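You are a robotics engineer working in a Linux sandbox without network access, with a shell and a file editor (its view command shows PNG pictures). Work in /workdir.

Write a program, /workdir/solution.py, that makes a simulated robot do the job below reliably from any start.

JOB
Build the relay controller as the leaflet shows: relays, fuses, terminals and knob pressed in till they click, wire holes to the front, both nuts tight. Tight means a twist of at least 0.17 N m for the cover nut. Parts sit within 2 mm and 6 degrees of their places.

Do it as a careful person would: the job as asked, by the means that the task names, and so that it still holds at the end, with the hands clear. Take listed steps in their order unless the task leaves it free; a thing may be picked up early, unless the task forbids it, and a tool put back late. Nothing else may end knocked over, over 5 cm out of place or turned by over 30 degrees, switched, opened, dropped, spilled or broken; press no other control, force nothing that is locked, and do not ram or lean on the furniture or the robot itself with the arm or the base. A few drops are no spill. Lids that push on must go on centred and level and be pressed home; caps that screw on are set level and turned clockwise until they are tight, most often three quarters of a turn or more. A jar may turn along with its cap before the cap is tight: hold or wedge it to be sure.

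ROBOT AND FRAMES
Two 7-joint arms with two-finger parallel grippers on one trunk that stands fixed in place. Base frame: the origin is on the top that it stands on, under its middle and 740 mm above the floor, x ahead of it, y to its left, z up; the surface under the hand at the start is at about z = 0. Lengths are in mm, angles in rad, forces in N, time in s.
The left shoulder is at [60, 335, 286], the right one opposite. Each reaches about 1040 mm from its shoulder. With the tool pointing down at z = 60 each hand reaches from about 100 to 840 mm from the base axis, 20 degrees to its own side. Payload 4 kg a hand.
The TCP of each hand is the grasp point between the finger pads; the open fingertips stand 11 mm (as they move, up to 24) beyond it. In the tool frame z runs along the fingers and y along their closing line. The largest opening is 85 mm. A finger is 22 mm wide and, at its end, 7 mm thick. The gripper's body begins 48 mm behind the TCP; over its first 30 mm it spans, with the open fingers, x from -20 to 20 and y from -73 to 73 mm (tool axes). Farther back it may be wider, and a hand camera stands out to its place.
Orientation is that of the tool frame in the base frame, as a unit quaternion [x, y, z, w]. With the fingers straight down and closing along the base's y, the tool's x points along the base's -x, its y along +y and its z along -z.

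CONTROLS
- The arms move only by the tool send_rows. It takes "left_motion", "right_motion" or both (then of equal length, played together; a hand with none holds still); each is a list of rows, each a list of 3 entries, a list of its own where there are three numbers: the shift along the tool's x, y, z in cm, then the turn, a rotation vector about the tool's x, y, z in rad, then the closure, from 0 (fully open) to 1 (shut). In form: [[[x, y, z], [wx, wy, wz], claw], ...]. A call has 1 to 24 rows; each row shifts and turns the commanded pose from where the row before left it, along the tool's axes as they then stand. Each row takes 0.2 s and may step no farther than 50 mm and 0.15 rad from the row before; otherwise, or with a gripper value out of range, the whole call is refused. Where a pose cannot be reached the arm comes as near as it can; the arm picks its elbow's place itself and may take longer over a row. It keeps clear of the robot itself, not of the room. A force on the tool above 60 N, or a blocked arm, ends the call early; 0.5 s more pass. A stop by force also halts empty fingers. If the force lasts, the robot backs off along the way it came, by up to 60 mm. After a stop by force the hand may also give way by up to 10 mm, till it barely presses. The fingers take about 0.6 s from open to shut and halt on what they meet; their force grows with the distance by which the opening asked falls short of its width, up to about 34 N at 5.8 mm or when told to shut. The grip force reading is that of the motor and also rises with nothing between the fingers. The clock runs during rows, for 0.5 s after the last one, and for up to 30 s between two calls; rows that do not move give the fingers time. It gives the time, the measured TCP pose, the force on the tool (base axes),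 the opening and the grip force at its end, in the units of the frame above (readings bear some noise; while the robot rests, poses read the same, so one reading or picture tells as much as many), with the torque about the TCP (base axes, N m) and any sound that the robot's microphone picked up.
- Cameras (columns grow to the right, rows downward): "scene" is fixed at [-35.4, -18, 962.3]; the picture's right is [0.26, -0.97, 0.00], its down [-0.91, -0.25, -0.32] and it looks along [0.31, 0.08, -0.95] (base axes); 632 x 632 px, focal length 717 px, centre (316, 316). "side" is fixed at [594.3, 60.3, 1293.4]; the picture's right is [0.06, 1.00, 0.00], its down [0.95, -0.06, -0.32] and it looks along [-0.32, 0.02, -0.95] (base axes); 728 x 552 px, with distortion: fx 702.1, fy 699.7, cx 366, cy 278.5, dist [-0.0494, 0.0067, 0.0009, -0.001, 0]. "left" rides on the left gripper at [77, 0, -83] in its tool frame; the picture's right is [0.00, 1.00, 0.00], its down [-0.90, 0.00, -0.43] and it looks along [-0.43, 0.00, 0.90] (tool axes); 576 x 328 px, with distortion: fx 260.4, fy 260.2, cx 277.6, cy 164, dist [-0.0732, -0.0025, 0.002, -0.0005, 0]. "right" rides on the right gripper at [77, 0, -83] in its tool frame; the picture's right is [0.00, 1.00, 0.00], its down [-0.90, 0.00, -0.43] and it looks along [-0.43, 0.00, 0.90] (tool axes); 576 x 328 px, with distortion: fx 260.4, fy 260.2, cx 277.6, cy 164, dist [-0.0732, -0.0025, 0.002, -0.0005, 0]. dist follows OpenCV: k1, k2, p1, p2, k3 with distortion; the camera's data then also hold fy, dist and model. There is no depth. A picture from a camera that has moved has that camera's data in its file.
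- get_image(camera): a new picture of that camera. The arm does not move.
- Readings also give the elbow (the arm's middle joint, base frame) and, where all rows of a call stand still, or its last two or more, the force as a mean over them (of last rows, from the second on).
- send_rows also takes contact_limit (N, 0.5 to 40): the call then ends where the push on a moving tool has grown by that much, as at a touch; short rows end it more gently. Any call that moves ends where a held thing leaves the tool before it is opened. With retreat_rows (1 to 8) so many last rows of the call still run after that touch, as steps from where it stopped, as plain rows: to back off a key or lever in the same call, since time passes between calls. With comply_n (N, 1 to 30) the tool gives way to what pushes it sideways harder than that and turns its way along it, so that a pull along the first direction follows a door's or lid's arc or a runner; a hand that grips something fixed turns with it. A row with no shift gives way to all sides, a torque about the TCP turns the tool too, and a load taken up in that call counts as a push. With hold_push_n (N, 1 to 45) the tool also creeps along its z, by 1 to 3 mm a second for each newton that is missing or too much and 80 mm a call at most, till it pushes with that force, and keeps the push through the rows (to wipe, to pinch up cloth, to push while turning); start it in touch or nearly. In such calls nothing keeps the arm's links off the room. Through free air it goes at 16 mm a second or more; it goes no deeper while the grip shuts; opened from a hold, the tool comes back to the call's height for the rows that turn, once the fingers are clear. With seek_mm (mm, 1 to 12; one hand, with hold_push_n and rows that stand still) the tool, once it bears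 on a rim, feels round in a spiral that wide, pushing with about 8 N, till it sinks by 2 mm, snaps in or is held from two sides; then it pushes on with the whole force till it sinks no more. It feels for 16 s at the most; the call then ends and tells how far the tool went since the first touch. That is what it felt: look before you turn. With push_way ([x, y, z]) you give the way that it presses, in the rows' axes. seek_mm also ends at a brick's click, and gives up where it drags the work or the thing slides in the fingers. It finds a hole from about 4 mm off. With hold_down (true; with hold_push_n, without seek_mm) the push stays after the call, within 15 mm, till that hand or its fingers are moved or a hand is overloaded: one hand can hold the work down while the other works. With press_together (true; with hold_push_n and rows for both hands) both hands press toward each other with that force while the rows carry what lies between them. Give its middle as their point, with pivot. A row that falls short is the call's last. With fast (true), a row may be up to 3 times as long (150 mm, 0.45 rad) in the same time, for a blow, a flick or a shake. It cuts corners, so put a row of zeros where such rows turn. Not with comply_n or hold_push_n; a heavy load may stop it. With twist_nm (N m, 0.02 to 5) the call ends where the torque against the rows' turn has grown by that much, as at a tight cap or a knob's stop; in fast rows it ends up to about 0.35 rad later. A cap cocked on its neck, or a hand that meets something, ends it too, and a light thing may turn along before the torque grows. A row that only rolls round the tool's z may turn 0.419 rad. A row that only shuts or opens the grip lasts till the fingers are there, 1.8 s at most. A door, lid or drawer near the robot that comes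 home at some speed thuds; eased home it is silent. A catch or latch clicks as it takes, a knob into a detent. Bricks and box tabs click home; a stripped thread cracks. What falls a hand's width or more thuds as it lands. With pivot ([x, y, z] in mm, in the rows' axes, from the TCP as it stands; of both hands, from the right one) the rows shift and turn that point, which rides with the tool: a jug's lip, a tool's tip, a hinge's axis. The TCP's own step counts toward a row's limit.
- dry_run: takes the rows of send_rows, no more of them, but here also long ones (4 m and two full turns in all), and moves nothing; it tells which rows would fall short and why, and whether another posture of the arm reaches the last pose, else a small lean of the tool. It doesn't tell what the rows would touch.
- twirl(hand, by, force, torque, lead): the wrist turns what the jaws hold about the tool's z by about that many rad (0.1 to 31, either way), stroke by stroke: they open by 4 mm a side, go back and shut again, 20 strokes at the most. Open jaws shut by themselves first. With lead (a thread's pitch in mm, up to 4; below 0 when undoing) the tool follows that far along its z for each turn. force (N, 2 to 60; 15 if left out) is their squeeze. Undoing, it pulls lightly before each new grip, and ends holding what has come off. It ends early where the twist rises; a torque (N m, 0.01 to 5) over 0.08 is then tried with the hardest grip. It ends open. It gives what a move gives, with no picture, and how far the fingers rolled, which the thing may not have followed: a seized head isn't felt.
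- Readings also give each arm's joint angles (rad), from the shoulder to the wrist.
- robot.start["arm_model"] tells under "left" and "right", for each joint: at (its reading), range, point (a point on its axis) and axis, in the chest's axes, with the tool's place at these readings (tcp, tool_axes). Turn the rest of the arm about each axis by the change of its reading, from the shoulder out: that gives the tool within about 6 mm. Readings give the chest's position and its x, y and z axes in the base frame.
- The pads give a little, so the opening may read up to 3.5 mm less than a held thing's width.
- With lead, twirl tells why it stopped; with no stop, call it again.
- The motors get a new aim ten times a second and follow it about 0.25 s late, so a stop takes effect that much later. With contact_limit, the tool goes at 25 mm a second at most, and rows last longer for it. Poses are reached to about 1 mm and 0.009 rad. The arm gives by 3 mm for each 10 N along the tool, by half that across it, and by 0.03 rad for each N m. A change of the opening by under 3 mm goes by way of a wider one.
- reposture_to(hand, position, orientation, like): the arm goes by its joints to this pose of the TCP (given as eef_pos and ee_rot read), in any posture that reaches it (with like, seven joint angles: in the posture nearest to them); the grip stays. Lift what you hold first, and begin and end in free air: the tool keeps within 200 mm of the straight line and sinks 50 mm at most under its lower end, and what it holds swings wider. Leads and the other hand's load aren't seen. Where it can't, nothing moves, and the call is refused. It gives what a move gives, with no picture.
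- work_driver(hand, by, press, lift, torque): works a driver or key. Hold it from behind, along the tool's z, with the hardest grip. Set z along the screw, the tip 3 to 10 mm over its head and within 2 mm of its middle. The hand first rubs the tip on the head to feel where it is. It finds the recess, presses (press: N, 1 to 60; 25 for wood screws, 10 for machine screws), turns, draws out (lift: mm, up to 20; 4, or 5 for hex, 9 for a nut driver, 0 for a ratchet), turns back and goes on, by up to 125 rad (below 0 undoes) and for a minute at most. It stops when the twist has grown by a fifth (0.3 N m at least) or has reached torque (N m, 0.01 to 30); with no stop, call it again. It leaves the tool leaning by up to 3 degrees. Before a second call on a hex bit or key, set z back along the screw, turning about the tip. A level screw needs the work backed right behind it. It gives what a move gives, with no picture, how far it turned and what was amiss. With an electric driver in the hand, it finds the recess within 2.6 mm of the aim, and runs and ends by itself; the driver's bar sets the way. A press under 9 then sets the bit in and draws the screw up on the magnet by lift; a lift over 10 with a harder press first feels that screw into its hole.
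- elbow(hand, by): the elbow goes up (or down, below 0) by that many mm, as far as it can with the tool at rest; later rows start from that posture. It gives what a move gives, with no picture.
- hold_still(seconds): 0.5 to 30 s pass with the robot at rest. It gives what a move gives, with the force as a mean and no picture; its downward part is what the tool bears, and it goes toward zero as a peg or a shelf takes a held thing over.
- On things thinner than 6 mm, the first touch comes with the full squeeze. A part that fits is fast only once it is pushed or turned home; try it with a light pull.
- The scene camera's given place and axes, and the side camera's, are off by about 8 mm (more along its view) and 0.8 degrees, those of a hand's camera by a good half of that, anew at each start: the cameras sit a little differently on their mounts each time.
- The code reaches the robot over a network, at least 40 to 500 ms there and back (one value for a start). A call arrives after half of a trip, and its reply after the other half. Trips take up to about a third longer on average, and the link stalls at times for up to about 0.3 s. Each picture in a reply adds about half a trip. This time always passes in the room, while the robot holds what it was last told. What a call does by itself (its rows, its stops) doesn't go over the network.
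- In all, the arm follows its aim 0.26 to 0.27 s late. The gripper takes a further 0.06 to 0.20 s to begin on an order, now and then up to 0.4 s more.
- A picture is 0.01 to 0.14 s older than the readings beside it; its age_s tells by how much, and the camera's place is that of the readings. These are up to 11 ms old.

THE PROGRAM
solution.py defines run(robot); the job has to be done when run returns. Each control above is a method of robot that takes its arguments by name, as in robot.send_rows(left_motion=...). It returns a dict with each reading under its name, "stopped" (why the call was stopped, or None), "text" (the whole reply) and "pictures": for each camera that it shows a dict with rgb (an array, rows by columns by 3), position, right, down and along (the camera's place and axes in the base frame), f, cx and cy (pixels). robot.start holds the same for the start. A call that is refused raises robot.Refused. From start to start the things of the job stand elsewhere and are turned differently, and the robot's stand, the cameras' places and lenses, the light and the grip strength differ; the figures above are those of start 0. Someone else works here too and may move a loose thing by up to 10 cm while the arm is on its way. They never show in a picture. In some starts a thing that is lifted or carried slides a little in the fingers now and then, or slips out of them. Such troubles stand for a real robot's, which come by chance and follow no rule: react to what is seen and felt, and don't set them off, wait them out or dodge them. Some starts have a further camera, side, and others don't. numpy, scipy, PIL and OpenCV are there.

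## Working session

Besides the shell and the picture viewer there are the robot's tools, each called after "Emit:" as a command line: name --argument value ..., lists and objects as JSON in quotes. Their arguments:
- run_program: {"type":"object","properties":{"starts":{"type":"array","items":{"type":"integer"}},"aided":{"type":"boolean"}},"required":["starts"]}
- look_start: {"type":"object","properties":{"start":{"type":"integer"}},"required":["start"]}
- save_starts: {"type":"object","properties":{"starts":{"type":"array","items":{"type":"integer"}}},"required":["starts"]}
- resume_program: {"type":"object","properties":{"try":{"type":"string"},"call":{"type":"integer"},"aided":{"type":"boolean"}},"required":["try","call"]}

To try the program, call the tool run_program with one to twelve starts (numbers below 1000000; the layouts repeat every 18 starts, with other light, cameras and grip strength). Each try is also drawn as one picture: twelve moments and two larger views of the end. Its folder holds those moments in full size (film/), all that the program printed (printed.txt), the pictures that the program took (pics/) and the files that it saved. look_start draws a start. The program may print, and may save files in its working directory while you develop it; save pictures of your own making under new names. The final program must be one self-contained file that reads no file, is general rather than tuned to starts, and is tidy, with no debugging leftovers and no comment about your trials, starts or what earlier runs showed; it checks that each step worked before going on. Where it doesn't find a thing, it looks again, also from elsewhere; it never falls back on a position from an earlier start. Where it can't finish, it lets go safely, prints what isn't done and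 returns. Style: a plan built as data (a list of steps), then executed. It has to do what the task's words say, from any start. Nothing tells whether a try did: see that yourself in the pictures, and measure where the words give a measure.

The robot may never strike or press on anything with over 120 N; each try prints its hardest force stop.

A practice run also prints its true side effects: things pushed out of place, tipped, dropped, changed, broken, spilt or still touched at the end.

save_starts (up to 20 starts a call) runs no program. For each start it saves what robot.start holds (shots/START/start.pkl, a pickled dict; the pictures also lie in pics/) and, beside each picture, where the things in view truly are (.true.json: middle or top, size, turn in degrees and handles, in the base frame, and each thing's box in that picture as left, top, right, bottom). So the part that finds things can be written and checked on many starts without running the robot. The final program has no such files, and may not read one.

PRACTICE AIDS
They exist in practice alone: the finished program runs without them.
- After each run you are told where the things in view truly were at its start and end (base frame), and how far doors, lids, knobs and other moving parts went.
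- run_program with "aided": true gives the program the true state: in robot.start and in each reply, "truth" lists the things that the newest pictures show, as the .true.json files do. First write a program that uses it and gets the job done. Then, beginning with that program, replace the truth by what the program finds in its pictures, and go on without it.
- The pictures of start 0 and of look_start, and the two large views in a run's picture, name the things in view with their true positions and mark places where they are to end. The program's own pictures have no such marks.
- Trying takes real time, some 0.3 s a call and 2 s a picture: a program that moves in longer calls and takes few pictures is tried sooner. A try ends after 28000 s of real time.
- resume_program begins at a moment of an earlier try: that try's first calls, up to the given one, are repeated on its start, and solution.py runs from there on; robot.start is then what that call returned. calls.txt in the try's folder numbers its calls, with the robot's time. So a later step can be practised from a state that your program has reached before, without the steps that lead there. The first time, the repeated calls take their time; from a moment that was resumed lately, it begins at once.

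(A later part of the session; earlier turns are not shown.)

```bash
cd /workdir; cat src/c_vision.py
```

```text
# ---------------------------------------------------------------- pictures

MOUNT = frame((77, 0, -83), np.array([(0, 1, 0), (-0.9029, 0, -0.4298), (-0.4298, 0, 0.9029)]).T)
GAMMA = 2.2
LYING = np.array([0, 0, 0.5, 30, 30, 0.01])  # how far a pose may be off: three turns, three shifts
STANDING = np.array([0, 0, 0.5, 30, 30, 30])
FREE = np.array([0.5, 0.5, 0.5, 30, 30, 30])


def ramp(values, low, high):
    return np.clip((values - low) / (high - low), 0, 1)


def filled(shape, outlines):
    mask = np.zeros(shape, np.uint8)
    for outline in outlines:
        cv2.fillConvexPoly(mask, cv2.convexHull(np.round(outline).astype(np.int32)), 1)
    return mask


class View:
    """A picture from a hand camera. The lens object holds that camera's calibration."""

    def __init__(self, picture, lens, opening):
        self.lens, self.opening = lens, opening
        self.rgb = np.array(picture["rgb"], np.uint8)
        self.light = cv2.GaussianBlur((self.rgb / np.float32(255)) ** GAMMA, (0, 0), 0.6)
        u, _, v = np.linalg.svd(np.array([picture[axis] for axis in ("right", "down", "along")], float).T)
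        self.tool = frame(picture["position"], u @ v) @ inv(MOUNT)
        self.focal = np.array([picture["f"], picture.get("fy", picture["f"])], float)
        self.centre = np.array([picture["cx"], picture["cy"]], float)
        self.warp = np.array(picture.get("dist", np.zeros(5)), float)
        self.size = np.array(self.rgb.shape[1::-1])
        fingers = [apply(self.tool_pose, solid) for solid in gripper_solids(opening)[:10]]
        self.inside = np.pad(np.ones(self.size[::-1] - 6, bool), 3)
        self.clear = self.inside & ~self.covered(fingers, lens.doubt)
        self.cache, self.floor = {}, None

    @property
    def tool_pose(self):
        return shifted(self.tool, self.lens.offset)

    @property
    def pose(self):
        return self.tool_pose @ self.lens.mount

    @property
    def eye(self):
        return self.pose[:3, 3]

    def distort(self, xy):
        k1, k2, p1, p2, k3 = self.warp
        x, y = xy[..., 0], xy[..., 1]
        r = np.minimum(x * x + y * y, 3)
        gain = 1 + r * (k1 + r * (k2 + r * k3))
        return np.stack([x * gain + 2 * p1 * x * y + p2 * (r + 2 * x * x),
                         y * gain + 2 * p2 * x * y + p1 * (r + 2 * y * y)], -1)

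    def project(self, points):
        pose = self.pose
        q = (points - pose[:3, 3]) @ pose[:3, :3]
        return self.distort(q[..., :2] / np.maximum(q[..., 2:], 5)) * self.focal + self.centre

    def ray(self, pixels):
        xy = seen = (np.asarray(pixels, float) - self.centre) / self.focal
        for _ in range(8):
            xy = xy + seen - self.distort(xy)
        return unit(np.concatenate([xy, np.ones_like(xy[..., :1])], -1) @ self.pose[:3, :3].T)

    def at_height(self, pixels, z):
        ray = self.ray(pixels)
        return self.eye + ray * (z - self.eye[2]) / np.minimum(ray[..., 2:], -0.05)

    def pick(self, image, pixels):
        index = np.minimum(np.maximum(pixels + 0.5, 0), self.size - 1).astype(int)
        return image[index[..., 1], index[..., 0]]

    def shows(self, points):
        return self.pick(self.clear, self.project(points)) & self.unhidden(points)

    def unhidden(self, points):
        """Which points the floor, if there is one, leaves in sight."""
        if self.floor is None:
            return True
        way = points + unit(self.eye - points) * np.array([3, 6, 10, 16, 24, 34, 46])[:, None, None]
        return (way[..., 2] > self.floor[cells(way)] - 1).all(0)

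    def covered(self, solids, margin):
        mask = filled(self.size[::-1], [self.project(solid) for solid in solids])
        return cv2.dilate(mask, np.ones((2 * margin + 1,) * 2, np.uint8)) > 0

    def without(self, solids, margin=2, floor=None):
        """The same picture with these solids masked out; a floor (a height map) hides what is behind its steps."""
        view = copy.copy(self)
        view.clear, view.floor = self.clear & ~self.covered(solids, margin), floor
        return view

    def with_fingers(self):
        """The same picture with nothing masked out, to see what lies between the fingers."""
        view = copy.copy(self)
        view.clear = self.inside
        return view

    def colour(self, name):
        """How much each pixel looks like that colour, from 0 to 1."""
        if not self.cache:
            balanced = cv2.GaussianBlur(self.rgb / np.float32(255), (0, 0), 0.6) * self.lens.balance
            hsv = cv2.split(cv2.cvtColor(balanced, cv2.COLOR_RGB2HSV))
            self.cache.update({key: (255 * rule(*hsv)).astype(np.uint8) for key, rule in COLOURS.items()})
        return self.cache[name] / np.float32(255)

    def evidence(self, colour, low, high):
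        """For 16 outward directions, how well each pixel of a cut-out suits an inner edge, then an outline."""
        cut = np.ix_(*(np.clip(np.arange(low[i], high[i]), 0, self.size[i] - 1) for i in (1, 0)))
        dv, du = np.gradient(cv2.GaussianBlur(self.rgb[cut].astype(np.float32), (0, 0), 0.9), axis=(0, 1))
        uu, uv, vv = (du * du).sum(2), (du * dv).sum(2), (dv * dv).sum(2)
        peak = cv2.dilate(np.sqrt(uu + vv), np.ones((5, 5))) + 4
        slopes = [np.sqrt(np.maximum(c * c * uu + 2 * c * s * uv + s * s * vv, 0)) for c, s in COMPASS[:8]]
        edges = np.stack([np.maximum(slopes[i] - 0.6 * slopes[i - 4], 0) / peak for i in range(8)] * 2)
        if colour is None:
            return np.concatenate([edges, edges])
        dv, du = np.gradient(cv2.GaussianBlur(self.colour(colour)[cut], (0, 0), 1.2))
        steps = np.stack([np.clip(-4 * (c * du + s * dv), -0.5, 1) for c, s in COMPASS])
        return np.concatenate([edges, 0.6 * (edges + steps)])

    def edges_of(self, shape, T):
        """Visible edge points: in the room, in the picture, their normals there, and outline flags."""
        points, directions, outward = shape.seen_from(apply(inv(T), self.eye))
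        points = apply(T, points)
        pixels, ahead, beside = self.project(points + np.array([0 * outward, directions, outward]) @ T[:3, :3].T / 10)
        normals = unit(ahead - pixels)[:, ::-1] * (1, -1)
        normals[((beside - pixels) * normals).sum(1) < 0] *= -1
        keep = self.pick(self.clear, pixels) & self.unhidden(points)
        return points[keep], pixels[keep], normals[keep], outward.any(1)[keep]

    def misfit(self, shape, T, reach):
        """Edge points, their distance (px) from the picture's edges, its change per mm, and weights."""
        points, pixels, normals, _ = self.edges_of(shape, T)
        if not len(points):
            return points, np.zeros(0), np.zeros((0, 3)), np.zeros(0)
        steps = np.arange(-reach - 1, reach + 1.01, 0.5)
        across = pixels[:, None] + normals[:, None] * steps[:, None]
        along = 0.7 * normals[:, None, ::-1] * (1, -1)
        profile = sum(cv2.remap(self.light, (across + s * along).astype(np.float32), None, cv2.INTER_CUBIC)
                      for s in (1, -1)) / 2
        slope = norm(profile[:, 2:] - profile[:, :-2], axis=2)
        shown = 255 * np.maximum(profile, 0) ** (1 / GAMMA)
        contrast = norm(shown[:, 3:-1] - shown[:, 1:-3], axis=2)
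        peaks = (slope[:, 1:-1] >= slope[:, 2:]) & (slope[:, 1:-1] > slope[:, :-2])
        merit = peaks * np.minimum(contrast, 15 + contrast / 3) * np.exp(-(steps[2:-2] / reach) ** 2)
        i, k = np.arange(len(points)), merit.argmax(1)
        a, b, c = slope[i, k], slope[i, k + 1], slope[i, k + 2]
        weights = ramp(contrast[i, k], 3, 18) * peaks[i, k]
        found = steps[k + 2] + np.clip(0.25 * (a - c) / np.minimum(a - 2 * b + c, -1e-9), -0.5, 0.5)
        change = ((self.project(points + 0.01 * np.eye(3)[:, None]) - pixels) * normals).sum(2).T
        return points, -found, change / 0.01, weights


class Lens:
    """What has been learned of one hand camera: its true mount and its colour balance."""

    def __init__(self):
        self.mount = MOUNT
        self.offset = np.zeros(3)  # of the tool's reading from where the camera's data put the tool
        self.balance = np.ones(3, np.float32)
        self.doubt = 14  # pixels kept clear around the fingers

    def balance_on(self, views, plate):
        """The dark mat around the plate serves as a grey card."""
        ring = apply(plate, [(x, y, -8) for x in range(-90, 91, 5) for y in range(-115, 116, 5) if abs(x) > 70 or abs(y) > 100])
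        pixels = np.vstack([view.pick(view.rgb, view.project(ring[view.shows(ring)])) for view in views])
        grey = pixels[(np.ptp(pixels, axis=1) < 0.25 * pixels.max(1)) & (pixels.max(1) < 135)]
        if len(grey) > 50:
            middle = np.median(grey, 0)
            self.balance = ((78 * middle.mean()) ** 0.5 / middle).astype(np.float32)
        for view in views:
            view.cache.clear()


def hue_near(hue, middle, width):
    return ramp(abs((hue - middle + 180) % 360 - 180), width + 6, width - 2)


COMPASS = np.array([(np.cos(a), np.sin(a)) for a in np.arange(16) * np.pi / 8], np.float32)
COLOURS = {
    "orange": lambda h, s, v: hue_near(h, 31, 11) * ramp(s, 0.3, 0.48) * ramp(v, 0.1, 0.18),
    "stripe": lambda h, s, v: hue_near(h, 20, 12) * ramp(s, 0.2, 0.4) * ramp(v, 0.25, 0.4),
    "red": lambda h, s, v: hue_near(h, 0, 11) * ramp(s, 0.3, 0.48) * ramp(v, 0.1, 0.18),
    "green": lambda h, s, v: hue_near(h, 130, 32) * ramp(s, 0.14, 0.3) * ramp(v, 0.08, 0.16),
    "blue": lambda h, s, v: hue_near(h, 232, 17) * ramp(s, 0.2, 0.4) * ramp(v, 0.1, 0.18),
    "pink": lambda h, s, v: hue_near(h, 0, 22) * ramp(s, 0.06, 0.12) * ramp(s, 0.42, 0.34) * ramp(v, 0.4, 0.5),
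    "pale": lambda h, s, v: ramp(v, 0.33, 0.5) * np.maximum(ramp(s, 0.16, 0.08), hue_near(h, 60, 35) * ramp(s, 0.32, 0.24)),
    "grey": lambda h, s, v: ramp(v, 0.48, 0.4) * ramp(s, 0.22, 0.14),
    "black": lambda h, s, v: ramp(v, 0.28, 0.18) * ramp(s * v, 0.08, 0.05),
}
COLOUR_OF = {"spacer": "pale", "nut": None, "knob": "black", "relay": "orange", "blue fuse": "blue",
             "red fuse": "red", "green terminal": "green", "supply terminal": "black", "board": None,
             "cover": "pale", "plate": None}


def blobs(mask, least):
    """The pixel lists of a mask's connected patches."""
    count, labels, stats, _ = cv2.connectedComponentsWithStats(mask.astype(np.uint8))
    return [np.argwhere(labels[y:y + h, x:x + w] == i)[:, ::-1] + (x, y)
            for i, (x, y, w, h, area) in enumerate(stats) if i and area >= least]


def moved_by(T, twist):
    return frame(T[:3, 3] + twist[3:], turn(twist[:3]) @ T[:3, :3])


def robust(misses, weights, reach):
    return weights / (1 + (misses / max(0.35, reach / 4)) ** 2)


def fit(views, shape, T, slack, reaches=(4, 3, 2, 2, 2), axes=np.eye(3)):
    """The pose near T at which the shape's edges lie on those of the pictures."""
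    basis = np.kron(np.eye(2), axes) * slack
    state = np.zeros(6)
    for reach in reaches:
        H, g = 0.5 * np.eye(6), 0.5 * state
        for view in views:
            points, misses, change, weights = view.misfit(shape, T, reach)
            J = np.hstack([np.cross(points - T[:3, 3], change), change]) @ basis
            weights = robust(misses, weights, reach)
            H, g = H + J.T @ (J * weights[:, None]), g + J.T @ (weights * misses)
        step = -np.linalg.solve(H, g)
        state, T = state + step, moved_by(T, basis @ step)
    return T


def support(views, shape, T):
    """The share of the shape's visible edges that the pictures bear out."""
    misfits = [view.misfit(shape, T, 2) for view in views]
    borne = sum((np.sqrt(weights) * ramp(abs(misses), 1.1, 0.5)).sum() for _, misses, _, weights in misfits)
    return float(borne / max(sum(len(points) for points, *_ in misfits), 20))


def match(views, shape, colour, poses, radius, axes=np.eye(3)[:2]):
    """Slides each pose along two axes to where it suits the pictures best; gives (score, pose), best first."""
    middle = np.mean([apply(T, shape.edges[:, :3].mean(0)) for T in poses], 0)
    step = min((norm(middle - view.eye) / view.focal[0] for view in views), default=1.0)
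    reach = np.arange(-np.ceil(radius / step), np.ceil(radius / step) + 1) * step
    shifts = np.stack(np.meshgrid(reach, reach), -1).reshape(-1, 2) @ axes
    totals, counts = np.zeros((len(poses), len(shifts))), np.full(len(poses), 10.0)
    for view in views:
        edges = [view.edges_of(shape, T) for T in poses]
        everywhere = np.vstack([pixels for _, pixels, _, _ in edges])
        if not len(everywhere):
            continue
        moves = np.round(np.clip(view.project(middle + shifts) - view.project(middle), -99, 99)).astype(int)
        low = (everywhere.min(0) + moves.min(0)).astype(int) - 4
        maps = view.evidence(colour, low, (everywhere.max(0) + moves.max(0)).astype(int) + 5)
        strides = np.array([1, maps.shape[2]])
        for i, (_, pixels, normals, outline) in enumerate(edges):
            way = np.round(np.arctan2(normals[:, 1], normals[:, 0]) * 8 / np.pi).astype(int) % 16 + 16 * outline
            index = way * maps[0].size + (np.round(pixels).astype(int) - low) @ strides
            totals[i] += maps.ravel()[index[:, None] + moves @ strides].sum(0)
            counts[i] += len(pixels)
    found = [(total.max() / count, shifted(T, shifts[total.argmax()])) for total, count, T in zip(totals, counts, poses)]
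    return sorted(found, key=lambda entry: -entry[0])


def calibrate(lens, views, shape, seen, height):
    """Fits a camera's mount and the pose of a level thing at a known height to what several views suggest."""
    marks = np.vstack(shape.hulls())
    sightings = [apply(inv(view.pose) @ T, marks) for view, T in zip(views, seen)]
    T = shifted(seen[0], (height - seen[0][2, 3]) * Z)
    for reach in (0, 0, 0, 5, 4, 3, 3, 2, 2, 2):
        H, g = np.diag([1e3] * 3 + [0.01] * 3 + [1e12, 1e12, 1, 0.001, 0.001, 1e9]), np.zeros(12)
        for view, sighting in zip(views, sightings):
            if reach:
                points, misses, change, weights = view.misfit(shape, T, reach)
                weights = robust(misses, weights, reach)
            else:
                points, change = np.repeat(apply(T, marks), 3, 0), np.tile(np.eye(3), (len(marks), 1))
                misses = (apply(T, marks) - apply(view.pose, sighting)).ravel()
                weights = np.ones(len(misses))
            R = view.pose[:3, :3]
            J = np.hstack([-np.cross(points - view.eye, change) @ R, -change @ R,
                           np.cross(points - T[:3, 3], change), change])
            H, g = H + J.T @ (J * weights[:, None]), g + J.T @ (weights * misses)
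        step = -np.linalg.solve(H, g)
        lens.mount, T = lens.mount @ frame(step[3:6], turn(step[:3])), moved_by(T, step[6:])
    return T
```

```bash
cd /workdir; cat src/d_scene.py
```

```text
# ---------------------------------------------------------------- what lies where

MAT_TOP, PAD_TOP, PLATE_TOP = 8.0, 14.0, 15.8
MAT_SIZE, PAD_SIZE = (249, 679), (179, 189)
MAP_CORNER, MAP_SIZE = np.array([-100, -620]), np.array([850, 1280])  # 1 mm cells
SMALL = [kind for kind in SIZES if kind not in ("board", "cover")]
LEAST_SCORE = 0.4
ROBOT = [corners((-100, -50, 0), (50, 50, 75)), corners((-100, -28, 0), (62, 28, 130)), corners((-60, -20, 0), (5, 20, 900)),
         corners((0, 275, 0), (120, 385, 700)), corners((0, -385, 0), (120, -275, 700))]


class Thing:
    """A loose part as last seen."""

    def __init__(self, kind, pose, score=1.0, askew=False):
        self.kind, self.pose, self.score = kind, pose, score
        self.askew = askew  # it may lean on something, and its pose is known only roughly
        self.shape = SHAPES[kind]

    @property
    def middle(self):
        return apply(self.pose, (0, 0, SIZES[self.kind][2] / 2))

    def solids(self):
        return solids_of(self.shape, self.pose)


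def solids_of(shape, T):
    return [apply(T, hull) for hull in shape.hulls()]


def cells(points):
    """Row and column of the height map under each point."""
    index = np.clip(np.round(np.asarray(points)[..., :2] - MAP_CORNER), 0, MAP_SIZE - 1).astype(int)
    return index[..., 0], index[..., 1]


def raised(heights, points):
    """A copy of a height map that reaches up to these points, which lie about a cell apart."""
    tops = np.zeros_like(heights)
    np.maximum.at(tops, cells(points), points[:, 2])
    return np.maximum(heights, cv2.morphologyEx(tops, cv2.MORPH_CLOSE, np.ones((3, 3))))


def with_slabs(heights, slabs):
    """A copy of a height map with flat-topped solids standing in it."""
    for slab in slabs:
        heights = np.maximum(heights, filled(heights.shape, [np.stack(cells(slab)[::-1], 1)]) * np.float32(slab[:, 2].max()))
    return heights


def widened(heights, margin):
    return cv2.dilate(heights, cv2.getStructuringElement(cv2.MORPH_ELLIPSE if margin < 5 else cv2.MORPH_RECT, (2 * margin + 1,) * 2))


def clearance(heights, T, points):
    """How high the lowest of the points of a thing at T is above a height map."""
    points = apply(T, points)
    return (points[:, 2] - heights[cells(points)]).min()


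def centred(kind, middle, R):
    return frame(middle, R) @ frame((0, 0, -SIZES[kind][2] / 2))


def resting_poses(kind, spot, toppled):
    """The ways in which a small part may stand on the floor at that spot, or else lie there."""
    dx, dy, dz = SIZES[kind]
    on_front, on_back, upset, on_left, on_right = (turn(rad(v)) for v in (-90 * Y, 90 * Y, 180 * Y, -90 * X, 90 * X))
    sweep = 1 if kind in ROUND else 360 if kind in WIRE_HOLES else 180
    if not toppled:
        rests = [(np.eye(3), dz, sweep)]
    elif kind == "spacer":
        rests = [(on_back, dx, 180)]
    else:
        rests = [(upset, dz, sweep), (on_back, dx, 360)] + [(on_left, dy, 360)] * (kind not in ROUND)
        rests += [(on_front, dx, 360), (on_right, dy, 360)] * (kind in WIRE_HOLES)
        rests += [(turn(rad(45) * Y), 19.4, 360)] * (kind == "nut")  # on the rims of its head and its collar
    return [centred(kind, spot + height / 2 * Z, turn(yaw * Z) @ R)
            for R, height, sweep in rests for yaw in rad(np.arange(0, sweep, 15))]


@lru_cache(None)
def attitudes(kind):
    """Orientations about 20 degrees apart that show a small part in all the ways it can look."""
    k = np.arange(100) + 0.5
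    z, around = 1 - k / 50, k * np.pi * (3 - 5 ** 0.5)
    axes = np.c_[np.sqrt(1 - z * z) * np.cos(around), np.sqrt(1 - z * z) * np.sin(around), z]
    spins = rad(np.arange(0, 1 if kind in ROUND else 180, 22.5))
    return [swing(Z, axis) @ turn(spin * Z) for axis in axes[:50 if kind == "spacer" else 100] for spin in spins]


def score_of(views, shape, colour, T):
    """How well the pictures bear out a pose. A nut mirrors what is around it, which hides some of its edges."""
    score = 0.6 * match(views, shape, colour, [T], 0.1)[0][0] + 0.4 * support(views, shape, T)
    return score * (1.15 if shape is SHAPES["nut"] else 1)


def best_pose(views, kind, poses, radius, slack=LYING, keep=4, shape=None):
    """The best of some guesses once slid and fitted to the pictures, as a Thing; None if none is good."""
    shape, colour, things = shape or SHAPES[kind], COLOUR_OF[kind], []
    for _, T in match(views, shape, colour, poses, radius)[:keep] if poses else ():
        T = match(views, shape, colour, [T], 4)[0][1]
        T = fit(views, shape, T, slack, (3, 2, 2) if kind in SMALL else (5, 4, 3, 3, 2, 2))
        things.append(Thing(kind, T, score_of(views, shape, colour, T) - 0.04 * round(1 - T[2, 2])))
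    return best_of(things)


def best_of(things):
    return max((thing for thing in things if thing and thing.score > LEAST_SCORE), key=lambda t: t.score, default=None)


def patches(view, mask, z, least, most, length=np.inf):
    """The patches of a mask, laid on the plane at height z, whose area (mm2) and length are in range."""
    found = []
    for pixels in blobs(mask & view.clear, 5):
        points = view.at_height(pixels, z)
        a, b = view.at_height(pixels.mean(0) + np.eye(2), z) - view.at_height(pixels.mean(0), z)
        if least < len(pixels) * norm(np.cross(a, b)) < most and np.ptp(points, axis=0).max() < length:
            found.append((pixels.mean(0), points))
    return found


def closed(mask, size):
    return cv2.morphologyEx(mask.astype(np.uint8), cv2.MORPH_CLOSE, np.ones((size, size), np.uint8)) > 0


def main_axis(points):
    return np.linalg.svd(points - points.mean(0), full_matrices=False)[2][0]


def see_plate(view, build):
    """The plate with what is built on it, found by its orange stripe."""
    found = []
    for z in (PLATE_TOP - 8, PLATE_TOP, PLATE_TOP + 8):
        for _, points in patches(view, view.colour("stripe") > 0.4, z, 50, 500, 75):
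            axis = main_axis(points)
            if np.ptp(points @ axis) > 35 and np.ptp(points @ np.cross(axis, Z)) < 14:
                poses = [level(points.mean(0), yaw) @ frame((56, 0, 0))
                         for yaw in np.arctan2(axis[1], axis[0]) + rad(np.array([-92, -90, -88, 88, 90, 92]))]
                poses = [T for T in poses if view.shows(apply(T, build.edges[:, :3] * (1, 1, 0))).mean() > 0.55]
                found.append(best_pose([view], "plate", poses, 9, STANDING, 1, build))
    return best_of(found)


def see_cover(view):
    """The cover, found by its dark label in a pale field."""
    value = cv2.GaussianBlur(view.rgb[..., 1].astype(np.float32), (0, 0), 1)
    dark = value < 0.72 * cv2.dilate(value, np.ones((25, 25)))
    poses = []
    for _, points in patches(view, closed(dark, 3) & (view.colour("blue") < 0.5), 66, 900, 2600, 85):
        axis = main_axis(points)
        if np.ptp(points @ axis) > 50 and np.ptp(points @ np.cross(axis, Z)) < 42:
            for yaw in np.arctan2(axis[1], axis[0]) + rad(np.array([-94, -90, -86, 86, 90, 94])):
                poses.append(level(points.mean(0), yaw) @ frame((0, -16, -58)))
    return best_pose([view], "cover", poses, 13, STANDING, 2)


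def see_board(view):
    """The board, found by its two green sockets; it may lie tilted."""
    sockets = [points.mean(0) for _, points in patches(view, closed(view.colour("green") > 0.4, 5), 24, 150, 1100, 50)]
    tilts = [turn(rad(size) * np.array([np.cos(a), np.sin(a), 0]))
             for size, n in ((0, 1), (7, 6), (14, 12)) for a in np.arange(n) * 2 * np.pi / n]
    return best_of(best_pose([view], "board", [
        level((a + b) / 2, np.arctan2(*(a - b)[1::-1]) + spin) @ frame(R=R) @ frame((35, 0, -6))
        for R in tilts for spin in rad(np.array([-96, -90, -84, 84, 90, 96]))], 12, FREE, 6)
        for i, a in enumerate(sockets) for b in sockets[:i] if 36 < norm(a - b) < 64)


class Scene:
    """The table as far as it is known: the ground, the loose parts and the controller so far."""

    def __init__(self):
        self.ground, self.mapped = with_slabs(np.zeros(MAP_SIZE, np.float32), ROBOT), False
        self.things = []
        self.plate = None
        self.fitted = ()

    def all_of(self, kind):
        return [thing for thing in self.things if thing.kind == kind]

    @property
    def build(self):
        return assembly(self.fitted)

    def heights(self, things=None):
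        placed = [(thing.shape, thing.pose) for thing in (self.things if things is None else things)]
        if self.plate is not None:
            placed += [(SHAPES[kind], self.plate @ frame(place)) for kind, place in (("plate", (0, 0, 0)),) + self.fitted]
        return raised(self.ground, np.vstack([np.zeros((0, 3))] + [apply(T, shape_skin(shape, 0.9)) for shape, T in placed]))

    def free_spots(self, thing):
        """Spots of level ground with room all round to set a thing down, the handiest first."""
        heights = self.heights([other for other in self.things if other is not thing])
        room = sum(cv2.distanceTransform((heights == z).astype(np.uint8), cv2.DIST_L2, 3) for z in (0, MAT_TOP))
        tall = cv2.distanceTransform((heights < 35).astype(np.uint8), cv2.DIST_L2, 3)
        x, y = np.indices(MAP_SIZE) + MAP_CORNER[:, None, None]
        merit = np.minimum(room, 50) + 0.4 * np.minimum(tall, 130) - 0.08 * np.hypot(2 * (x - 300), y - thing.middle[1])
        merit[(room < 32) | (x < 150) | (x > 480) | (abs(y) > 470)] = -np.inf
        for _ in range(3):
            at = np.unravel_index(merit.argmax(), merit.shape)
            if merit[at] > -np.inf:
                yield np.array([x[at], y[at], heights[at]], float)
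            merit[np.hypot(x - x[at], y - y[at]) < 150] = -np.inf

    def large_things(self):
        return [thing for thing in self.things if thing.kind not in SMALL]

    def large_solids(self):
        return solids_of(self.build, self.plate) + [solid for thing in self.large_things() for solid in thing.solids()]

    def map_ground(self, views):
        """Enters the mat, the foam and the standing leaflet into the height map."""
        grid = np.stack(np.meshgrid(np.arange(70, 700, 1.0), np.arange(-560, 620, 1.0), indexing="ij"), -1)
        views = [view.without(self.large_solids(), 3) for view in views]

        def regions(colour, z, close, trim):
            votes, seen = np.zeros((2, *grid.shape[:2]))
            for view in views:
                pixels = np.array([view.project(np.c_[row, np.full(len(row), z)]) for row in grid], np.float32)
                weight = view.pick(view.clear, pixels) / (1e4 + ((grid - view.eye[:2]) ** 2).sum(2)) ** 2
                votes += weight * cv2.remap(view.colour(colour), pixels, None, cv2.INTER_LINEAR)
                seen += weight
            mask = closed(votes > 0.5 * seen, close).astype(np.uint8)
            mask = cv2.morphologyEx(mask, cv2.MORPH_OPEN, np.ones((trim, trim), np.uint8))
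            return sorted((grid[p[:, 1], p[:, 0]].astype(np.float32) for p in blobs(mask, 120)), key=len)[::-1]

        def slab(points, top, size=None):
            middle, sides, angle = box = cv2.minAreaRect(points)
            if size is None or norm(np.sort(sides) - size) > 40:
                return np.c_[cv2.boxPoints(box), np.full(4, top)]
            shape = Shape(8).box(0, 0, *size, -1, 0, foot=False)
            poses = [fit(views, shape, level((*middle, top), rad(angle + spin)), LYING, (6, 5, 4, 3, 2)) for spin in (0, 90)]
            T = max(poses, key=lambda T: support(views, shape, T))
            log("slab", sides, ps(T), support(views, shape, T))  # DBG
            return solids_of(shape, T)[0].round()

        slabs = [slab(points, MAT_TOP, MAT_SIZE) for points in regions("grey", MAT_TOP, 3, 9)[:1]]
        slabs += [slab(points, *((PLATE_TOP,) if i else (PAD_TOP, PAD_SIZE)))
                  for i, points in enumerate(regions("pink", PAD_TOP, 3, 3))]
        self.ground = with_slabs(np.zeros_like(self.ground), ROBOT + slabs)
        for points in regions("pale", 0, 9, 19)[:1]:
            if len(points) > 5000:
                self.add_leaflet(cv2.convexHull(points)[:, 0])

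    def add_leaflet(self, outline):
        """The leaflet rises from its foot, the long side of its outline that faces the robot.
        It is entered steeper than it stands, to keep the wrist away."""
        sides = np.roll(outline, -1, 0) - outline
        along = unit(sides[np.argmax(-sides[:, 1] - abs(sides[:, 0]))])
        back = np.array([-along[1], along[0]])
        foot = (outline @ back).min()
        ends = outline[outline @ back < foot + 15] @ along
        x, y = np.indices(MAP_SIZE, np.float32) + MAP_CORNER[:, None, None]
        behind, beside = x * back[0] + y * back[1] - foot, x * along[0] + y * along[1]
        within = (beside > ends.min() - 12) & (beside < ends.max() + 12)
        self.ground = np.maximum(self.ground, within * np.clip(2.4 * behind + 4, 0, 290)).astype(np.float32)

    def suspects(self, views, kind, floor, near, radius, spots=()):
        """Spots at which a small part may be, each with the pictures of one camera that show it best."""
        solids = self.large_solids()[1:]
        spots = ([] if near is None else [np.r_[near[:2], floor[cells(near)]]]) + list(spots)
        spots += [landing(view, pixel, floor, kind) for view in views for pixel in clues(view.without(solids, 1), kind)]
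        spots = [spot for spot in spots if spot is not None and (near is None or norm((spot - near)[:2]) < radius)]
        while spots:
            spot = np.mean([other for other in spots if norm(other - spots[0]) < 11], 0)
            spots = [other for other in spots[1:] if norm(other - spot) > 9]
            witnesses = [view for view in views if view.shows(spot + corners((-7, -7, 8), (7, 7, 16))).mean() > 0.6]
            witnesses.sort(key=lambda view: norm(view.eye - spot) ** 2 / (view.eye - spot)[2])
            if witnesses:
                yield spot, [view for view in witnesses if view.lens is witnesses[0].lens][:3]

    def sight(self, views, missing, near=None, radius=np.inf, sure=0.62):
        """Small parts of the missing kinds that rest on level ground and are not yet known, best first.
        Where standing parts score as sure, no lying ones are tried."""
        floor = self.heights(self.large_things())
        views = [view.without([], 0, floor) for view in views]
        known, found, kept = [thing for thing in self.things if thing.kind in SMALL], [], []
        suspects = [(kind, *suspect) for kind in SMALL if kind in missing for suspect in self.suspects(views, kind, floor, near, radius)]
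        for toppled in (False, True):
            for kind, spot, witnesses in suspects:
                certain = [thing for thing in found if thing.score > sure]
                enough = toppled and sum(thing.kind == kind for thing in certain) >= missing.count(kind)
                if not enough and not any(norm((thing.middle - spot)[:2]) < 11 for thing in known + certain):
                    levels = np.unique(np.round(floor[cells(spot + 7 * np.array([0 * X, X, -X, Y, -Y]))]))
                    poses = [T for z in levels[levels < spot[2] + 9][-2:] for T in resting_poses(kind, np.r_[spot[:2], z], toppled)]
                    thing = best_pose(witnesses, kind, poses, 8, keep=4 if toppled else 3)
                    found += [thing] if thing and rests_on(floor, thing) else []
        for thing in sorted(found, key=lambda thing: -thing.score):
            if not any(overlap(thing, other) for other in known + kept):
                kept.append(thing)
        return kept

    def likely_perches(self, views, kind, floor):
        """Spots on top of the large things at which the pictures show most of a part's colour."""
        x, y = np.indices(MAP_SIZE)[:, ::12, ::12] + MAP_CORNER[:, None, None]
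        spots = np.dstack([x, y, cv2.medianBlur(floor, 5)[::12, ::12]])[with_slabs(0 * floor, self.large_solids())[::12, ::12] > 0]
        if kind in ("nut", "spacer"):
            return spots
        shown = np.array([view.shows(spots + 8 * Z) for view in views])
        colours = np.array([view.pick(view.colour(COLOUR_OF[kind]), view.project(spots + 8 * Z)) for view in views])
        return spots[np.argsort(-(shown * colours).sum(0) / (shown.sum(0) + 1))[:16]]

    def search(self, views, kind, near=None, radius=np.inf):
        """A further small part in any pose, as one that has fallen onto or against something; None if none is seen."""
        floor, shape, colour = self.heights(), SHAPES[kind], COLOUR_OF[kind]
        views = [view.without([], 0, floor) for view in views]
        guesses, found = [], []
        for spot, witnesses in self.suspects(views, kind, floor, near, radius, self.likely_perches(views, kind, floor)):
            poses = [centred(kind, spot + (3 + min(SIZES[kind]) / 2) * Z, R) for R in attitudes(kind)]
            poses = [shifted(T, np.clip(-clearance(floor, T, shape_skin(shape, 3)), -3, 9) * Z) for T in poses]
            guesses += [(score, T, view, witnesses) for view in witnesses[:2] for score, T in match([view], shape, colour, poses, 8)[:4]]
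        for _, T, view, witnesses in sorted(guesses, key=lambda guess: -guess[0])[:40]:
            ray = unit(T[:3, 3] - view.eye)
            T = match(witnesses, shape, colour, [T], 14, np.array([ray, unit(np.cross(ray, X))]))[0][1]
            T = fit(witnesses, shape, T, FREE, (4, 3, 3, 2, 2))
            found.append(Thing(kind, T, score_of(witnesses, shape, colour, T)))
        found = best_of(thing for thing in found if rests_on(floor, thing))
        log("search", kind, len(guesses), found and "%.2f %s" % (found.score, ps(found.pose)))  # DBG
        return found and Thing(kind, found.pose, found.score, askew=True)

    def sight_large(self, views, kind, guesses=()):
        """The board or the cover as these pictures show it; None if they do not."""
        slack = FREE if kind == "board" else STANDING
        thing = best_pose(views, kind, list(guesses), 12, slack, 1)
        if not thing or thing.score < 0.55:
            first = best_of(map(see_board if kind == "board" else see_cover, views))
            seeing = first and [view for view in views if view.shows(first.solids()[0]).mean() > 0.4]
            thing = best_of([thing, best_pose(seeing, kind, [first.pose], 4, slack) or first if seeing else first])
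        return thing if thing and thing.score > 0.46 else None


def clues(view, kind):
    """Pixels at which a small part of this kind may be."""
    dx, dy, dz = SIZES[kind]
    if kind == "nut":
        value = view.rgb.max(2)
        stands_out = abs(value.astype(int) - cv2.medianBlur(value, 61)) > 20
        masks = [stands_out & (view.colour("pale") > 0.3), view.colour("pale") > 0.5]
    else:
        masks = [view.colour(colour) > 0.5 for colour in (("red", "black") if kind == "knob" else (COLOUR_OF[kind],))]
    return [pixel for mask in masks
            for pixel, _ in patches(view, closed(mask, 3), 20, 0.3 * dx * dy, 2.8 * dy * dz, 1.7 * norm(SIZES[kind]))]


def landing(view, pixel, floor, kind):
    """The spot of floor under a part that is seen at this pixel."""
    heights = np.arange(75.0, -1, -1)
    line = view.at_height(np.tile(pixel, (len(heights), 1)), heights[:, None] + 0.55 * SIZES[kind][2])
    under = floor[cells(line)]
    i = np.argmax(under >= heights)
    if i > 0 and under[i] < 17 and 70 < line[i, 0] < 700 and abs(line[i, 1]) < 600:
        return np.r_[line[i, :2], under[i]]
    return None


def rests_on(floor, thing):
    """Whether a thing is neither sunk into the floor nor afloat above it."""
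    points = apply(thing.pose, shape_skin(thing.shape, 3))
    above = points[:, 2] - floor[cells(points)]
    return (above < -4).mean() < 0.12 and above.min() < 5


def overlap(a, b):
    return norm((a.middle - b.middle)[:2]) < (min(SIZES[a.kind]) + min(SIZES[b.kind])) / 2
```

```bash
cd /workdir; cat src/e_hand.py src/f_grips.py src/g_plan.py
```

```text
# ---------------------------------------------------------------- arms

SHOULDER = np.array([60.0, 330.0, 286.0])
UPPER_ARM, FOREARM, WRIST_TO_TCP = 420.8, 314.3, 309.5
JOINT_LOW = np.array([-3.05, -2.19, -3.05, 0.25, -3.05, -2.04, -3.05])
JOINT_HIGH = np.array([3.05, 2.19, 3.05, 2.53, 3.05, 2.04, 3.05])
MIRROR = np.diag([1.0, -1.0, 1.0, 1.0])
STILL = [0.0, 0.0, 0.0]
OPEN = 85.0
CRUISE = 100.0  # nothing loose stands higher than this


def posture(side, T, swivel=0.25):
    """Joint angles that reach T with the elbow up and a little outward; None if out of reach."""
    if side == "right":
        T = MIRROR @ T @ MIRROR
    reach = T[:3, 3] - WRIST_TO_TCP * T[:3, 2] - SHOULDER
    d = norm(reach)
    if not 120 < d < UPPER_ARM + FOREARM - 1:
        return None
    along = (UPPER_ARM ** 2 - FOREARM ** 2 + d * d) / (2 * d)
    u = reach / d
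    out = turn(-swivel * u) @ unit(Z - u[2] * u)
    upper = (along * u + np.sqrt(UPPER_ARM ** 2 - along ** 2) * out) / UPPER_ARM
    fore = (reach - UPPER_ARM * upper) / FOREARM
    hinge = unit(np.cross(upper, fore))
    A = np.column_stack([np.cross(hinge, upper), hinge, upper])
    B = np.column_stack([np.cross(hinge, fore), hinge, fore]).T @ T[:3, :3]
    s = 1 if A[2, 0] < 0 else -1
    return np.array([-np.arctan2(s * A[1, 2], s * A[0, 2]), s * np.arccos(A[2, 2]),
                     np.arctan2(s * A[2, 1], -s * A[2, 0]), np.arccos(upper @ fore),
                     np.arctan2(B[1, 2], B[0, 2]), np.arccos(np.clip(B[2, 2], -1, 1)),
                     np.arctan2(-B[2, 1], B[2, 0])])


def joint_room(angles):
    """How far (rad) the arm is from a joint limit or a stretched wrist; below 0 if it cannot get there."""
    if angles is None:
        return -1.0
    room = np.minimum(angles - JOINT_LOW, JOINT_HIGH - angles)[3:]
    return min(room[0], room[1] - 1.0, room[2], room[3] - 0.15, angles[5] - 0.3)


class Hand:
    """One arm with its gripper and camera. Its load is a Thing whose pose is in the tool frame."""

    def __init__(self, robot, side, scene):
        self.robot, self.side, self.scene = robot, side, scene
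        self.outward = 1 if side == "left" else -1
        self.at_ease = frame((330, 600 * self.outward, 300), downward(np.pi / 2 * self.outward))
        self.lens, self.offsets = Lens(), []
        self.strains, self.shunned = {}, []
        self.sounds = ""
        self.reading = robot.start
        self.aim = self.pose
        self.claw = 0.0
        self.load, self.held_width, self.origin = None, 0.0, None
        self.other = None
        self.parked = False

    def read(self, name):
        return np.array(self.reading[f"{self.side}_{name}"], float)

    @property
    def pose(self):
        return frame(self.read("eef_pos"), Rotation.from_quat(self.read("ee_rot")).as_matrix())

    @property
    def width(self):
        return float(self.read("grip_width"))

    def look(self):
        view = View(self.robot.get_image(camera=self.side)["pictures"][self.side], self.lens, self.width)
        self.offsets.append(self.pose[:3, 3] - view.tool[:3, 3])
        self.lens.offset = np.median(self.offsets, 0)
        keep(self, view)  # DBG
        return view

    def command(self, control, **arguments):
        try:
            self.reading = getattr(self.robot, control)(**arguments)
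        except self.robot.Refused as refusal:
            raise Blocked(f"the {self.side} arm refuses: {refusal}") from None
        self.sounds += " ".join(line for line in self.reading["text"].splitlines() if line.startswith("heard"))
        sent(self, control, arguments)  # DBG

    def send(self, rows, **options):
        self.command("send_rows", **{f"{self.side}_motion": rows}, **options)

    def follow(self, poses, **options):
        """Sends the tool through these poses; False if it was stopped or fell short."""
        rows = []
        for T in poses:
            step = inv(self.aim) @ T
            rows.append([(step[:3, 3] / 10).tolist(), turn_vector(step).tolist(), self.claw])
            self.aim = T
        for i in range(0, len(rows), 24):
            self.send(rows[i:i + 24], **options)
            if self.reading["stopped"] or "out of reach" in self.reading["text"]:
                self.aim = self.pose
                return False
        return True

    def move(self, T, pace=30.0, **options):
        return self.follow(between(self.aim, T, pace), **options)

    def shift(self, by, pace=30.0, **options):
        return self.move(shifted(self.aim, by), pace, **options)

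    def settle(self, T, within, points=((0, 0, 0),)):
        """Corrects the aim until these points of the tool frame are measured to be where T puts them."""
        for _ in range(4):
            misses = apply(T, points) - apply(self.pose, points)
            if norm(misses * (1, 1, 0.3), axis=1).max() < within:
                break
            spin = turn_vector(T @ inv(self.pose)) * (len(points) > 1)
            about = frame(apply(self.aim, points).mean(0))
            if not self.move(about @ frame(0.7 * misses.mean(0), turn(0.7 * spin)) @ inv(about) @ self.aim):
                break

    def lower_to(self, z, force, pace=4.0):
        """Goes straight down to a height; False if it touched something first."""
        return self.shift((z - self.pose[2, 3]) * Z, pace, contact_limit=force)

    def open_to(self, width):
        self.claw = float(np.clip(1 - width / OPEN, 0, 1))
        self.send([[STILL, STILL, self.claw]])

    def strain(self, T):
        """What it costs this arm to work at T; infinite where it cannot."""
        key = np.round(T * (20, 20, 20, 0.1)).astype(int).tobytes()
        if key not in self.strains:
            room = min(joint_room(posture(self.side, shifted(T, up * Z))) for up in (0, max(40, 190 - T[2, 3])))
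            across, wrist = max(0.0, -self.outward * T[1, 3]), T[:3, 3] - WRIST_TO_TCP * T[:3, 2]
            apart = min(norm(point[:2] - SHOULDER[:2] * (1, -self.outward)) for point in (wrist, T[:3, 3] - 50 * X))
            cost = 3 * max(0.0, 0.35 - room) + across / 250 + max(0.0, 200 - apart) / 40 + max(0.0, 130 - wrist[0]) / 60
            cost += sum(1.5 for S in self.shunned if norm((S - T)[:2, 3]) < 30 and gap(S, T)[1] < 0.3)
            self.strains[key] = cost if room > 0.04 and apart > 135 and wrist[0] > 75 else np.inf
        return self.strains[key]

    def shun(self, T):
        """Notes that working at T has failed."""
        self.shunned.append(T)
        self.strains.clear()

    def body(self):
        """Surface points of the gripper and its load, in the tool frame."""
        load = [apply(self.load.pose, shape_skin(self.load.shape, 5))] if self.load else []
        return np.vstack([*gripper_skin(round(self.width)), *gripper_skin(round(OPEN * (1 - self.claw)))[:1], *load])

    def route(self, T):
        """Poses that lead up, across and down to T within the arm's range; None if none are found."""
        heights, body, start = widened(self.scene.heights(), 8), self.body(), self.aim
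        spin = yaw_of(T[:3, :3] @ start[:3, :3].T)
        far = norm((T - start)[:2, 3]) > 90
        best, best_cost = None, np.inf
        for detour in (None, (330, 100 * self.outward), (380, 0), (420, 250 * self.outward)):
            for extra in (0, -np.sign(spin) * 2 * np.pi):
                line = [start] + between(start, T, 40, extra)
                if detour:
                    middle = line[len(line) // 2]
                    middle = frame((*detour, middle[2, 3]), middle[:3, :3])
                    line = [start] + between(start, middle, 40) + between(middle, T, 40)
                height = max(P[2, 3] + max(18 - clearance(heights, P, body), far * (CRUISE - apply(P, body)[:, 2].min()))
                             for P in line)
                line = [shifted(P, max(0, height - P[2, 3]) * Z) for P in line]
                angles = [posture(self.side, P) for P in line]
                least = min(map(joint_room, angles[1:]))
                if least < min(0.0, joint_room(angles[0])) or any(q is None for q in angles):
                    continue
                if abs(np.diff([self.read("joint angles")] + angles, axis=0))[:, 6].max() > 2.5:
                    continue
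                cost = len(line) + height / 20 + 100 * max(0, 0.1 - least)
                if cost < best_cost:
                    best, best_cost = between(start, line[0], 25) + line[1:] + between(line[-1], T, 25), cost
            if best and best_cost < 40:
                break
        return best

    def go(self, T):
        self.other.park()
        self.travel(T)

    def travel(self, T):
        """Takes the tool to T over all that stands in the way."""
        self.parked = False
        self.aim = self.pose
        route = self.route(T)
        arrived = route and self.follow(route)
        self.check_load()
        if arrived:
            return
        try:
            if route and self.reading["stopped"]:
                raise Blocked(f"the {self.side} arm was stopped on its way")
            self.change_posture(T)
        except Blocked:
            self.shun(T)
            raise
        self.check_load()

    def change_posture(self, T):
        """Gets to T by way of a fresh posture, taken up high above the table."""
        self.move(frame((*self.aim[:2, 3], max(self.aim[2, 3], 320)), self.aim[:3, :3]))
        above = frame((*T[:2, 3], max(T[2, 3], 320)), T[:3, :3])
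        like = posture(self.side, above, 0.0)
        self.command("reposture_to", hand=self.side, position=above[:3, 3].tolist(),
                     orientation=Rotation.from_matrix(T[:3, :3]).as_quat().tolist(),
                     **({} if like is None else {"like": like.tolist()}))
        self.aim = self.pose
        if not self.move(T):
            raise Blocked(f"the {self.side} arm does not get there")

    def check_load(self):
        """Notices when the load has left the fingers."""
        if self.load and self.width < self.held_width - 3:
            kind, self.load = self.load.kind, None
            raise Trouble(f"the {kind} has slipped out of the fingers")

    def push(self, force, rows=5, **options):
        """Presses straight down with a force."""
        way = (-Z @ self.aim[:3, :3]).tolist()
        self.send([[STILL, STILL, self.claw]] * rows, hold_push_n=force, push_way=way, **options)
        self.aim = self.pose

    def lift(self):
        """Takes up a load that has just been gripped."""
        self.shift(25 * Z, 8)
        self.check_load()

    def let_go(self, opening):
        self.aim, self.load = self.pose, None
        self.open_to(opening)
        self.shift(45 * Z, 12)

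    def park(self):
        if not self.parked:
            self.travel(self.at_ease)
            self.parked = True


# ---------------------------------------------------------------- how to hold a part

Grip = namedtuple("Grip", "pose width cost")  # pose: of the tool, in the part's frame
Carry = namedtuple("Carry", "cost hand grip taking leaving")  # with the stances at both ends
Stance = namedtuple("Stance", "cost pose opening lift")  # pose: of the part; lift: how far above it the hand must stop

# The blocks by which a part may be held: the block's frame, its size and the closing directions (degrees).
HOLDS = {kind: [(frame((0, 0, size[2] / 2)), size, (0,) if kind in ROUND else (0, 90, 180, 270) if kind in WIRE_HOLES else (0, 90))]
         for kind, size in SIZES.items()}
HOLDS["nut"] = [(frame((0, 0, 8.75)), (24, 24, 10.5), (0,))]
HOLDS["cover"] = [(frame((0, 0, 43)), (45, 60, 30), (90, 270))]
HOLDS["board"] = [(frame((x, y, SOCKET_TOP / 2)), (SIZES[kind][0] + 4.7, SIZES[kind][1] + 4.7, SOCKET_TOP), (0, 90, 180, 270))
                  for kind, places in SOCKETS.items() for x, y in places]
for kind in ROUND:  # one that lies on its side may also be held by its two ends
    HOLDS[kind].append((frame((0, 0, SIZES[kind][2] / 2), turn(np.pi / 2 * Y)), SIZES[kind][::-1], (90, 270)))

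ASIDES = (0, -4, 4, -7, 7, -10, 10, -13, 13, -16, 16)  # of the block's middle from that of the pads


@lru_cache(None)
def grips_of(kind):
    """The grips on a part, the surest first; those that its symmetry repeats are left out."""
    leans = (0, 10, 20, 32, 39, 45, 51, 58) + (75, 90, 110, 135, 160, 180) * (kind in SMALL and kind != "spacer")
    grips = []
    for block, (dx, dy, dz), yaws in HOLDS[kind]:
        for yaw in yaws:
            width, breadth = (dx, dy) if yaw % 180 else (dy, dx)
            on_line = kind in ROUND and not yaw
            face = np.array([(x, 0, z) for x in ([0] if on_line else np.arange(0.5 - breadth / 2, breadth / 2))
                             for z in np.arange(0.25 - dz / 2, dz / 2, 0.5)])
            for lean in rad(np.unique(leans + tuple(-lean for lean in leans))) if block[2, 2] > 0.5 else (0,):
                R = downward(0, lean)
                x, _, z = (face @ R).T
                for aside in ASIDES[:11 if abs(lean) > 0.5 and kind in SMALL else 1 if kind == "nut" else 5]:
                    for depth in np.arange(-8, max(z) + 1, 1.0 if kind in ROUND else 2.0):
                        touch = ((abs(x - aside) <= 11) & (z <= depth)).sum() / 2
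                        touch = touch if on_line else np.sqrt(touch)
                        cost = 0.25 * max(0, {"cover": 20, "nut": 10.5}.get(kind, 13) - touch)
                        cost += 0.04 * abs(aside) + 0.02 * max(depth, 0) + 1.5 * min(abs(lean), 1) + 0.025 * norm(block[:2, 3])
                        tool = level((0, 0, 0), rad(yaw)) @ frame(R=R) @ frame((aside, 0, depth - fingertip(width)))
                        if touch >= 6:
                            grips.append(Grip(block @ tool, width, cost))
    return sorted(grips, key=lambda grip: grip.cost)


def likenesses(kind, T):
    """The poses that look the same as T."""
    spins = np.arange(0, 360, 15 if kind in ROUND else 360 if kind in (*WIRE_HOLES, "board", "cover") else 180)
    poses = [T @ level((0, 0, 0), spin) for spin in rad(spins)]
    flip = frame((0, 0, SIZES[kind][2]), turn(np.pi * X))
    return poses + [pose @ flip for pose in poses if kind == "spacer"]


class Site:
    """A place where a part is taken or left, in any of some poses. Gaps are those between pad and part,
    the better first. With leeway the part may be let go that far above its place. Upright: with a plumb tool."""

    def __init__(self, scene, kind, poses, gaps, without=None, leeway=0.0, upright=False):
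        self.poses, self.gaps, self.leeway = np.array(poses), gaps, leeway
        self.steepness = 0.999 if upright else 0.45
        around = scene.heights([thing for thing in scene.things if thing is not without])
        with_part = around if kind in SMALL else raised(around, apply(poses[0], shape_skin(SHAPES[kind], 0.9)))
        self.tight, self.fair, self.wide = widened(with_part, 1), widened(around, 3), widened(with_part, 7)
        self.known = {}

    def holding(self, T):
        """The pose of this site, at T's height, that a part at T is all but in; None if there is none."""
        S = min(self.poses, key=lambda S: norm((S - T)[:2, 3]) / 3 + gap(S, T)[1] / 0.25)
        near = norm((S - T)[:2, 3]) < 3 and gap(S, T)[1] < 0.25 and abs((S - T)[2, 3]) < 16
        return shifted(S, (T - S)[2, 3] * Z) if near else None

    def room(self, T, opening):
        """Clearance below the gripper, with the least margin to the sides and with a fair one."""
        key = np.round(T * (50, 50, 50, 4)).astype(int).tobytes(), opening
            fingers, body = gripper_skin(round(opening))
            rest = clearance(self.wide, T, body) - 5
            self.known[key] = [min(clearance(heights, T, fingers), rest) for heights in (self.tight, self.fair)]

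    def stance(self, hand, grip, like, limit=np.inf):
        """The best way for this hand to be here with this grip, turned about like a given tool pose;
        None if none costs less than the limit."""
        tools = self.poses @ grip.pose
        tips = np.array([(x, y * (grip.width / 2 + 8), fingertip(grip.width), 1) for x in (-11, 11) for y in (-1, 1)])
        tips = (tools @ tips.T).transpose(0, 2, 1)
        free = (tips[..., 2] + self.leeway > self.tight[cells(tips)]).all(1) & (tools[:, 2, 2] < -self.steepness)
        turned = np.arccos(np.clip(((tools[:, :3, :3] * like[:3, :3]).sum((1, 2)) - 1) / 2, -1, 1))
        costs = 0.6 * np.arccos(np.clip(-tools[:, 2, 2], -1, 1)) + 0.15 * turned
        best = None
        for cost, i in sorted((costs[i] + hand.strain(tools[i]), i) for i in np.flatnonzero(free & (costs < limit))):
            for k, side in enumerate(self.gaps):
                if cost + 0.3 * k < limit:
                    least, fair = self.room(tools[i], grip.width + 2 * side)
                    lift = max(0.0, 1.5 - least) if self.leeway else 0.0
                    total = cost + 0.3 * k + 0.3 * np.clip(3.5 - fair - lift, 0, 4) + 0.2 * lift
                    if least + self.leeway > 0.8 and total < limit:
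                        best, limit = Stance(total, self.poses[i], grip.width + 2 * side, lift), total
        return best


def source_site(scene, thing):
    return Site(scene, thing.kind, likenesses(thing.kind, thing.pose), (5, 3), thing)


def choose_carry(hands, kind, source, target):
    """The hand and grip that best take a part from source to target; None if there are none."""
    best, limit = None, np.inf
    for grip in grips_of(kind):
        if best and grip.cost > min(limit, best.grip.cost + 0.8):
            break
        for hand in hands:
            taking = source.stance(hand, grip, hand.at_ease, limit - grip.cost)
            leaving = taking and target.stance(hand, grip, taking.pose @ grip.pose, limit - grip.cost - taking.cost)
            if leaving:
                best = Carry(grip.cost + taking.cost + leaving.cost, hand, grip, taking, leaving)
                limit = best.cost - 0.02
    return best


def choose_stopover(hands, scene, thing, target):
    """The best carry to a free spot from which a small part can go on to the target with a new grip,
    or where it at least lies level or more nearly upright."""
    kind, source, options = thing.kind, source_site(scene, thing), []

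    def square(poses):
        return [T for T in poses if abs(T[2, :3]).max() > 0.999]

    for spot in scene.free_spots(thing):
        poses = square(resting_poses(kind, spot, True) + resting_poses(kind, spot, False) * (kind in ROUND))
        for up in np.unique(np.round([T[2, :3] for T in poses]), axis=0):
            there = Site(scene, kind, square(S for T in poses if T[2, :3] @ up > 0.9 for S in likenesses(kind, T)), (5, 3), thing)
            onward = choose_carry(hands, kind, there, target)
            if onward:
                there = Site(scene, kind, likenesses(kind, onward.taking.pose), (5, 3), thing)
            if onward or thing.askew or up[2] > thing.pose[2, 2] + 0.5:
                carry = choose_carry(hands, kind, source, there)
                options += [carry._replace(cost=carry.cost + (onward.cost if onward else 9 - up[2]))] if carry else []
        if options:
            break
    return min(options, key=lambda carry: carry.cost, default=None)


# ---------------------------------------------------------------- the plan

# place: where the part's origin ends in the plate's frame; entry: the height at which it first meets its guide.
Step = namedtuple("Step", "action kind place entry")

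BOARD_TOP = 13.6
PLUGGED = BOARD_TOP + 5.8

PLAN = [
    *(Step("slip on", "spacer", (x, y, 0.0), PIN_TOP) for x, y in PINS),
    Step("lower over studs", "board", (0, 0, BOARD_TOP), STUD_TOP + 1.6),
    *(Step("click in", kind, (x, y, PLUGGED), BOARD_TOP + SOCKET_TOP + 4) for kind, places in SOCKETS.items() for x, y in places),
    Step("lower over studs", "cover", (0, 0, 0.0), STUD_TOP - 10),
    *(Step("screw on", "nut", (x, y, 58.0), STUD_TOP) for x, y in STUDS),
    Step("click in", "knob", (*SHAFT, 60.0), BOARD_TOP + SHAFT_TOP),
]
```

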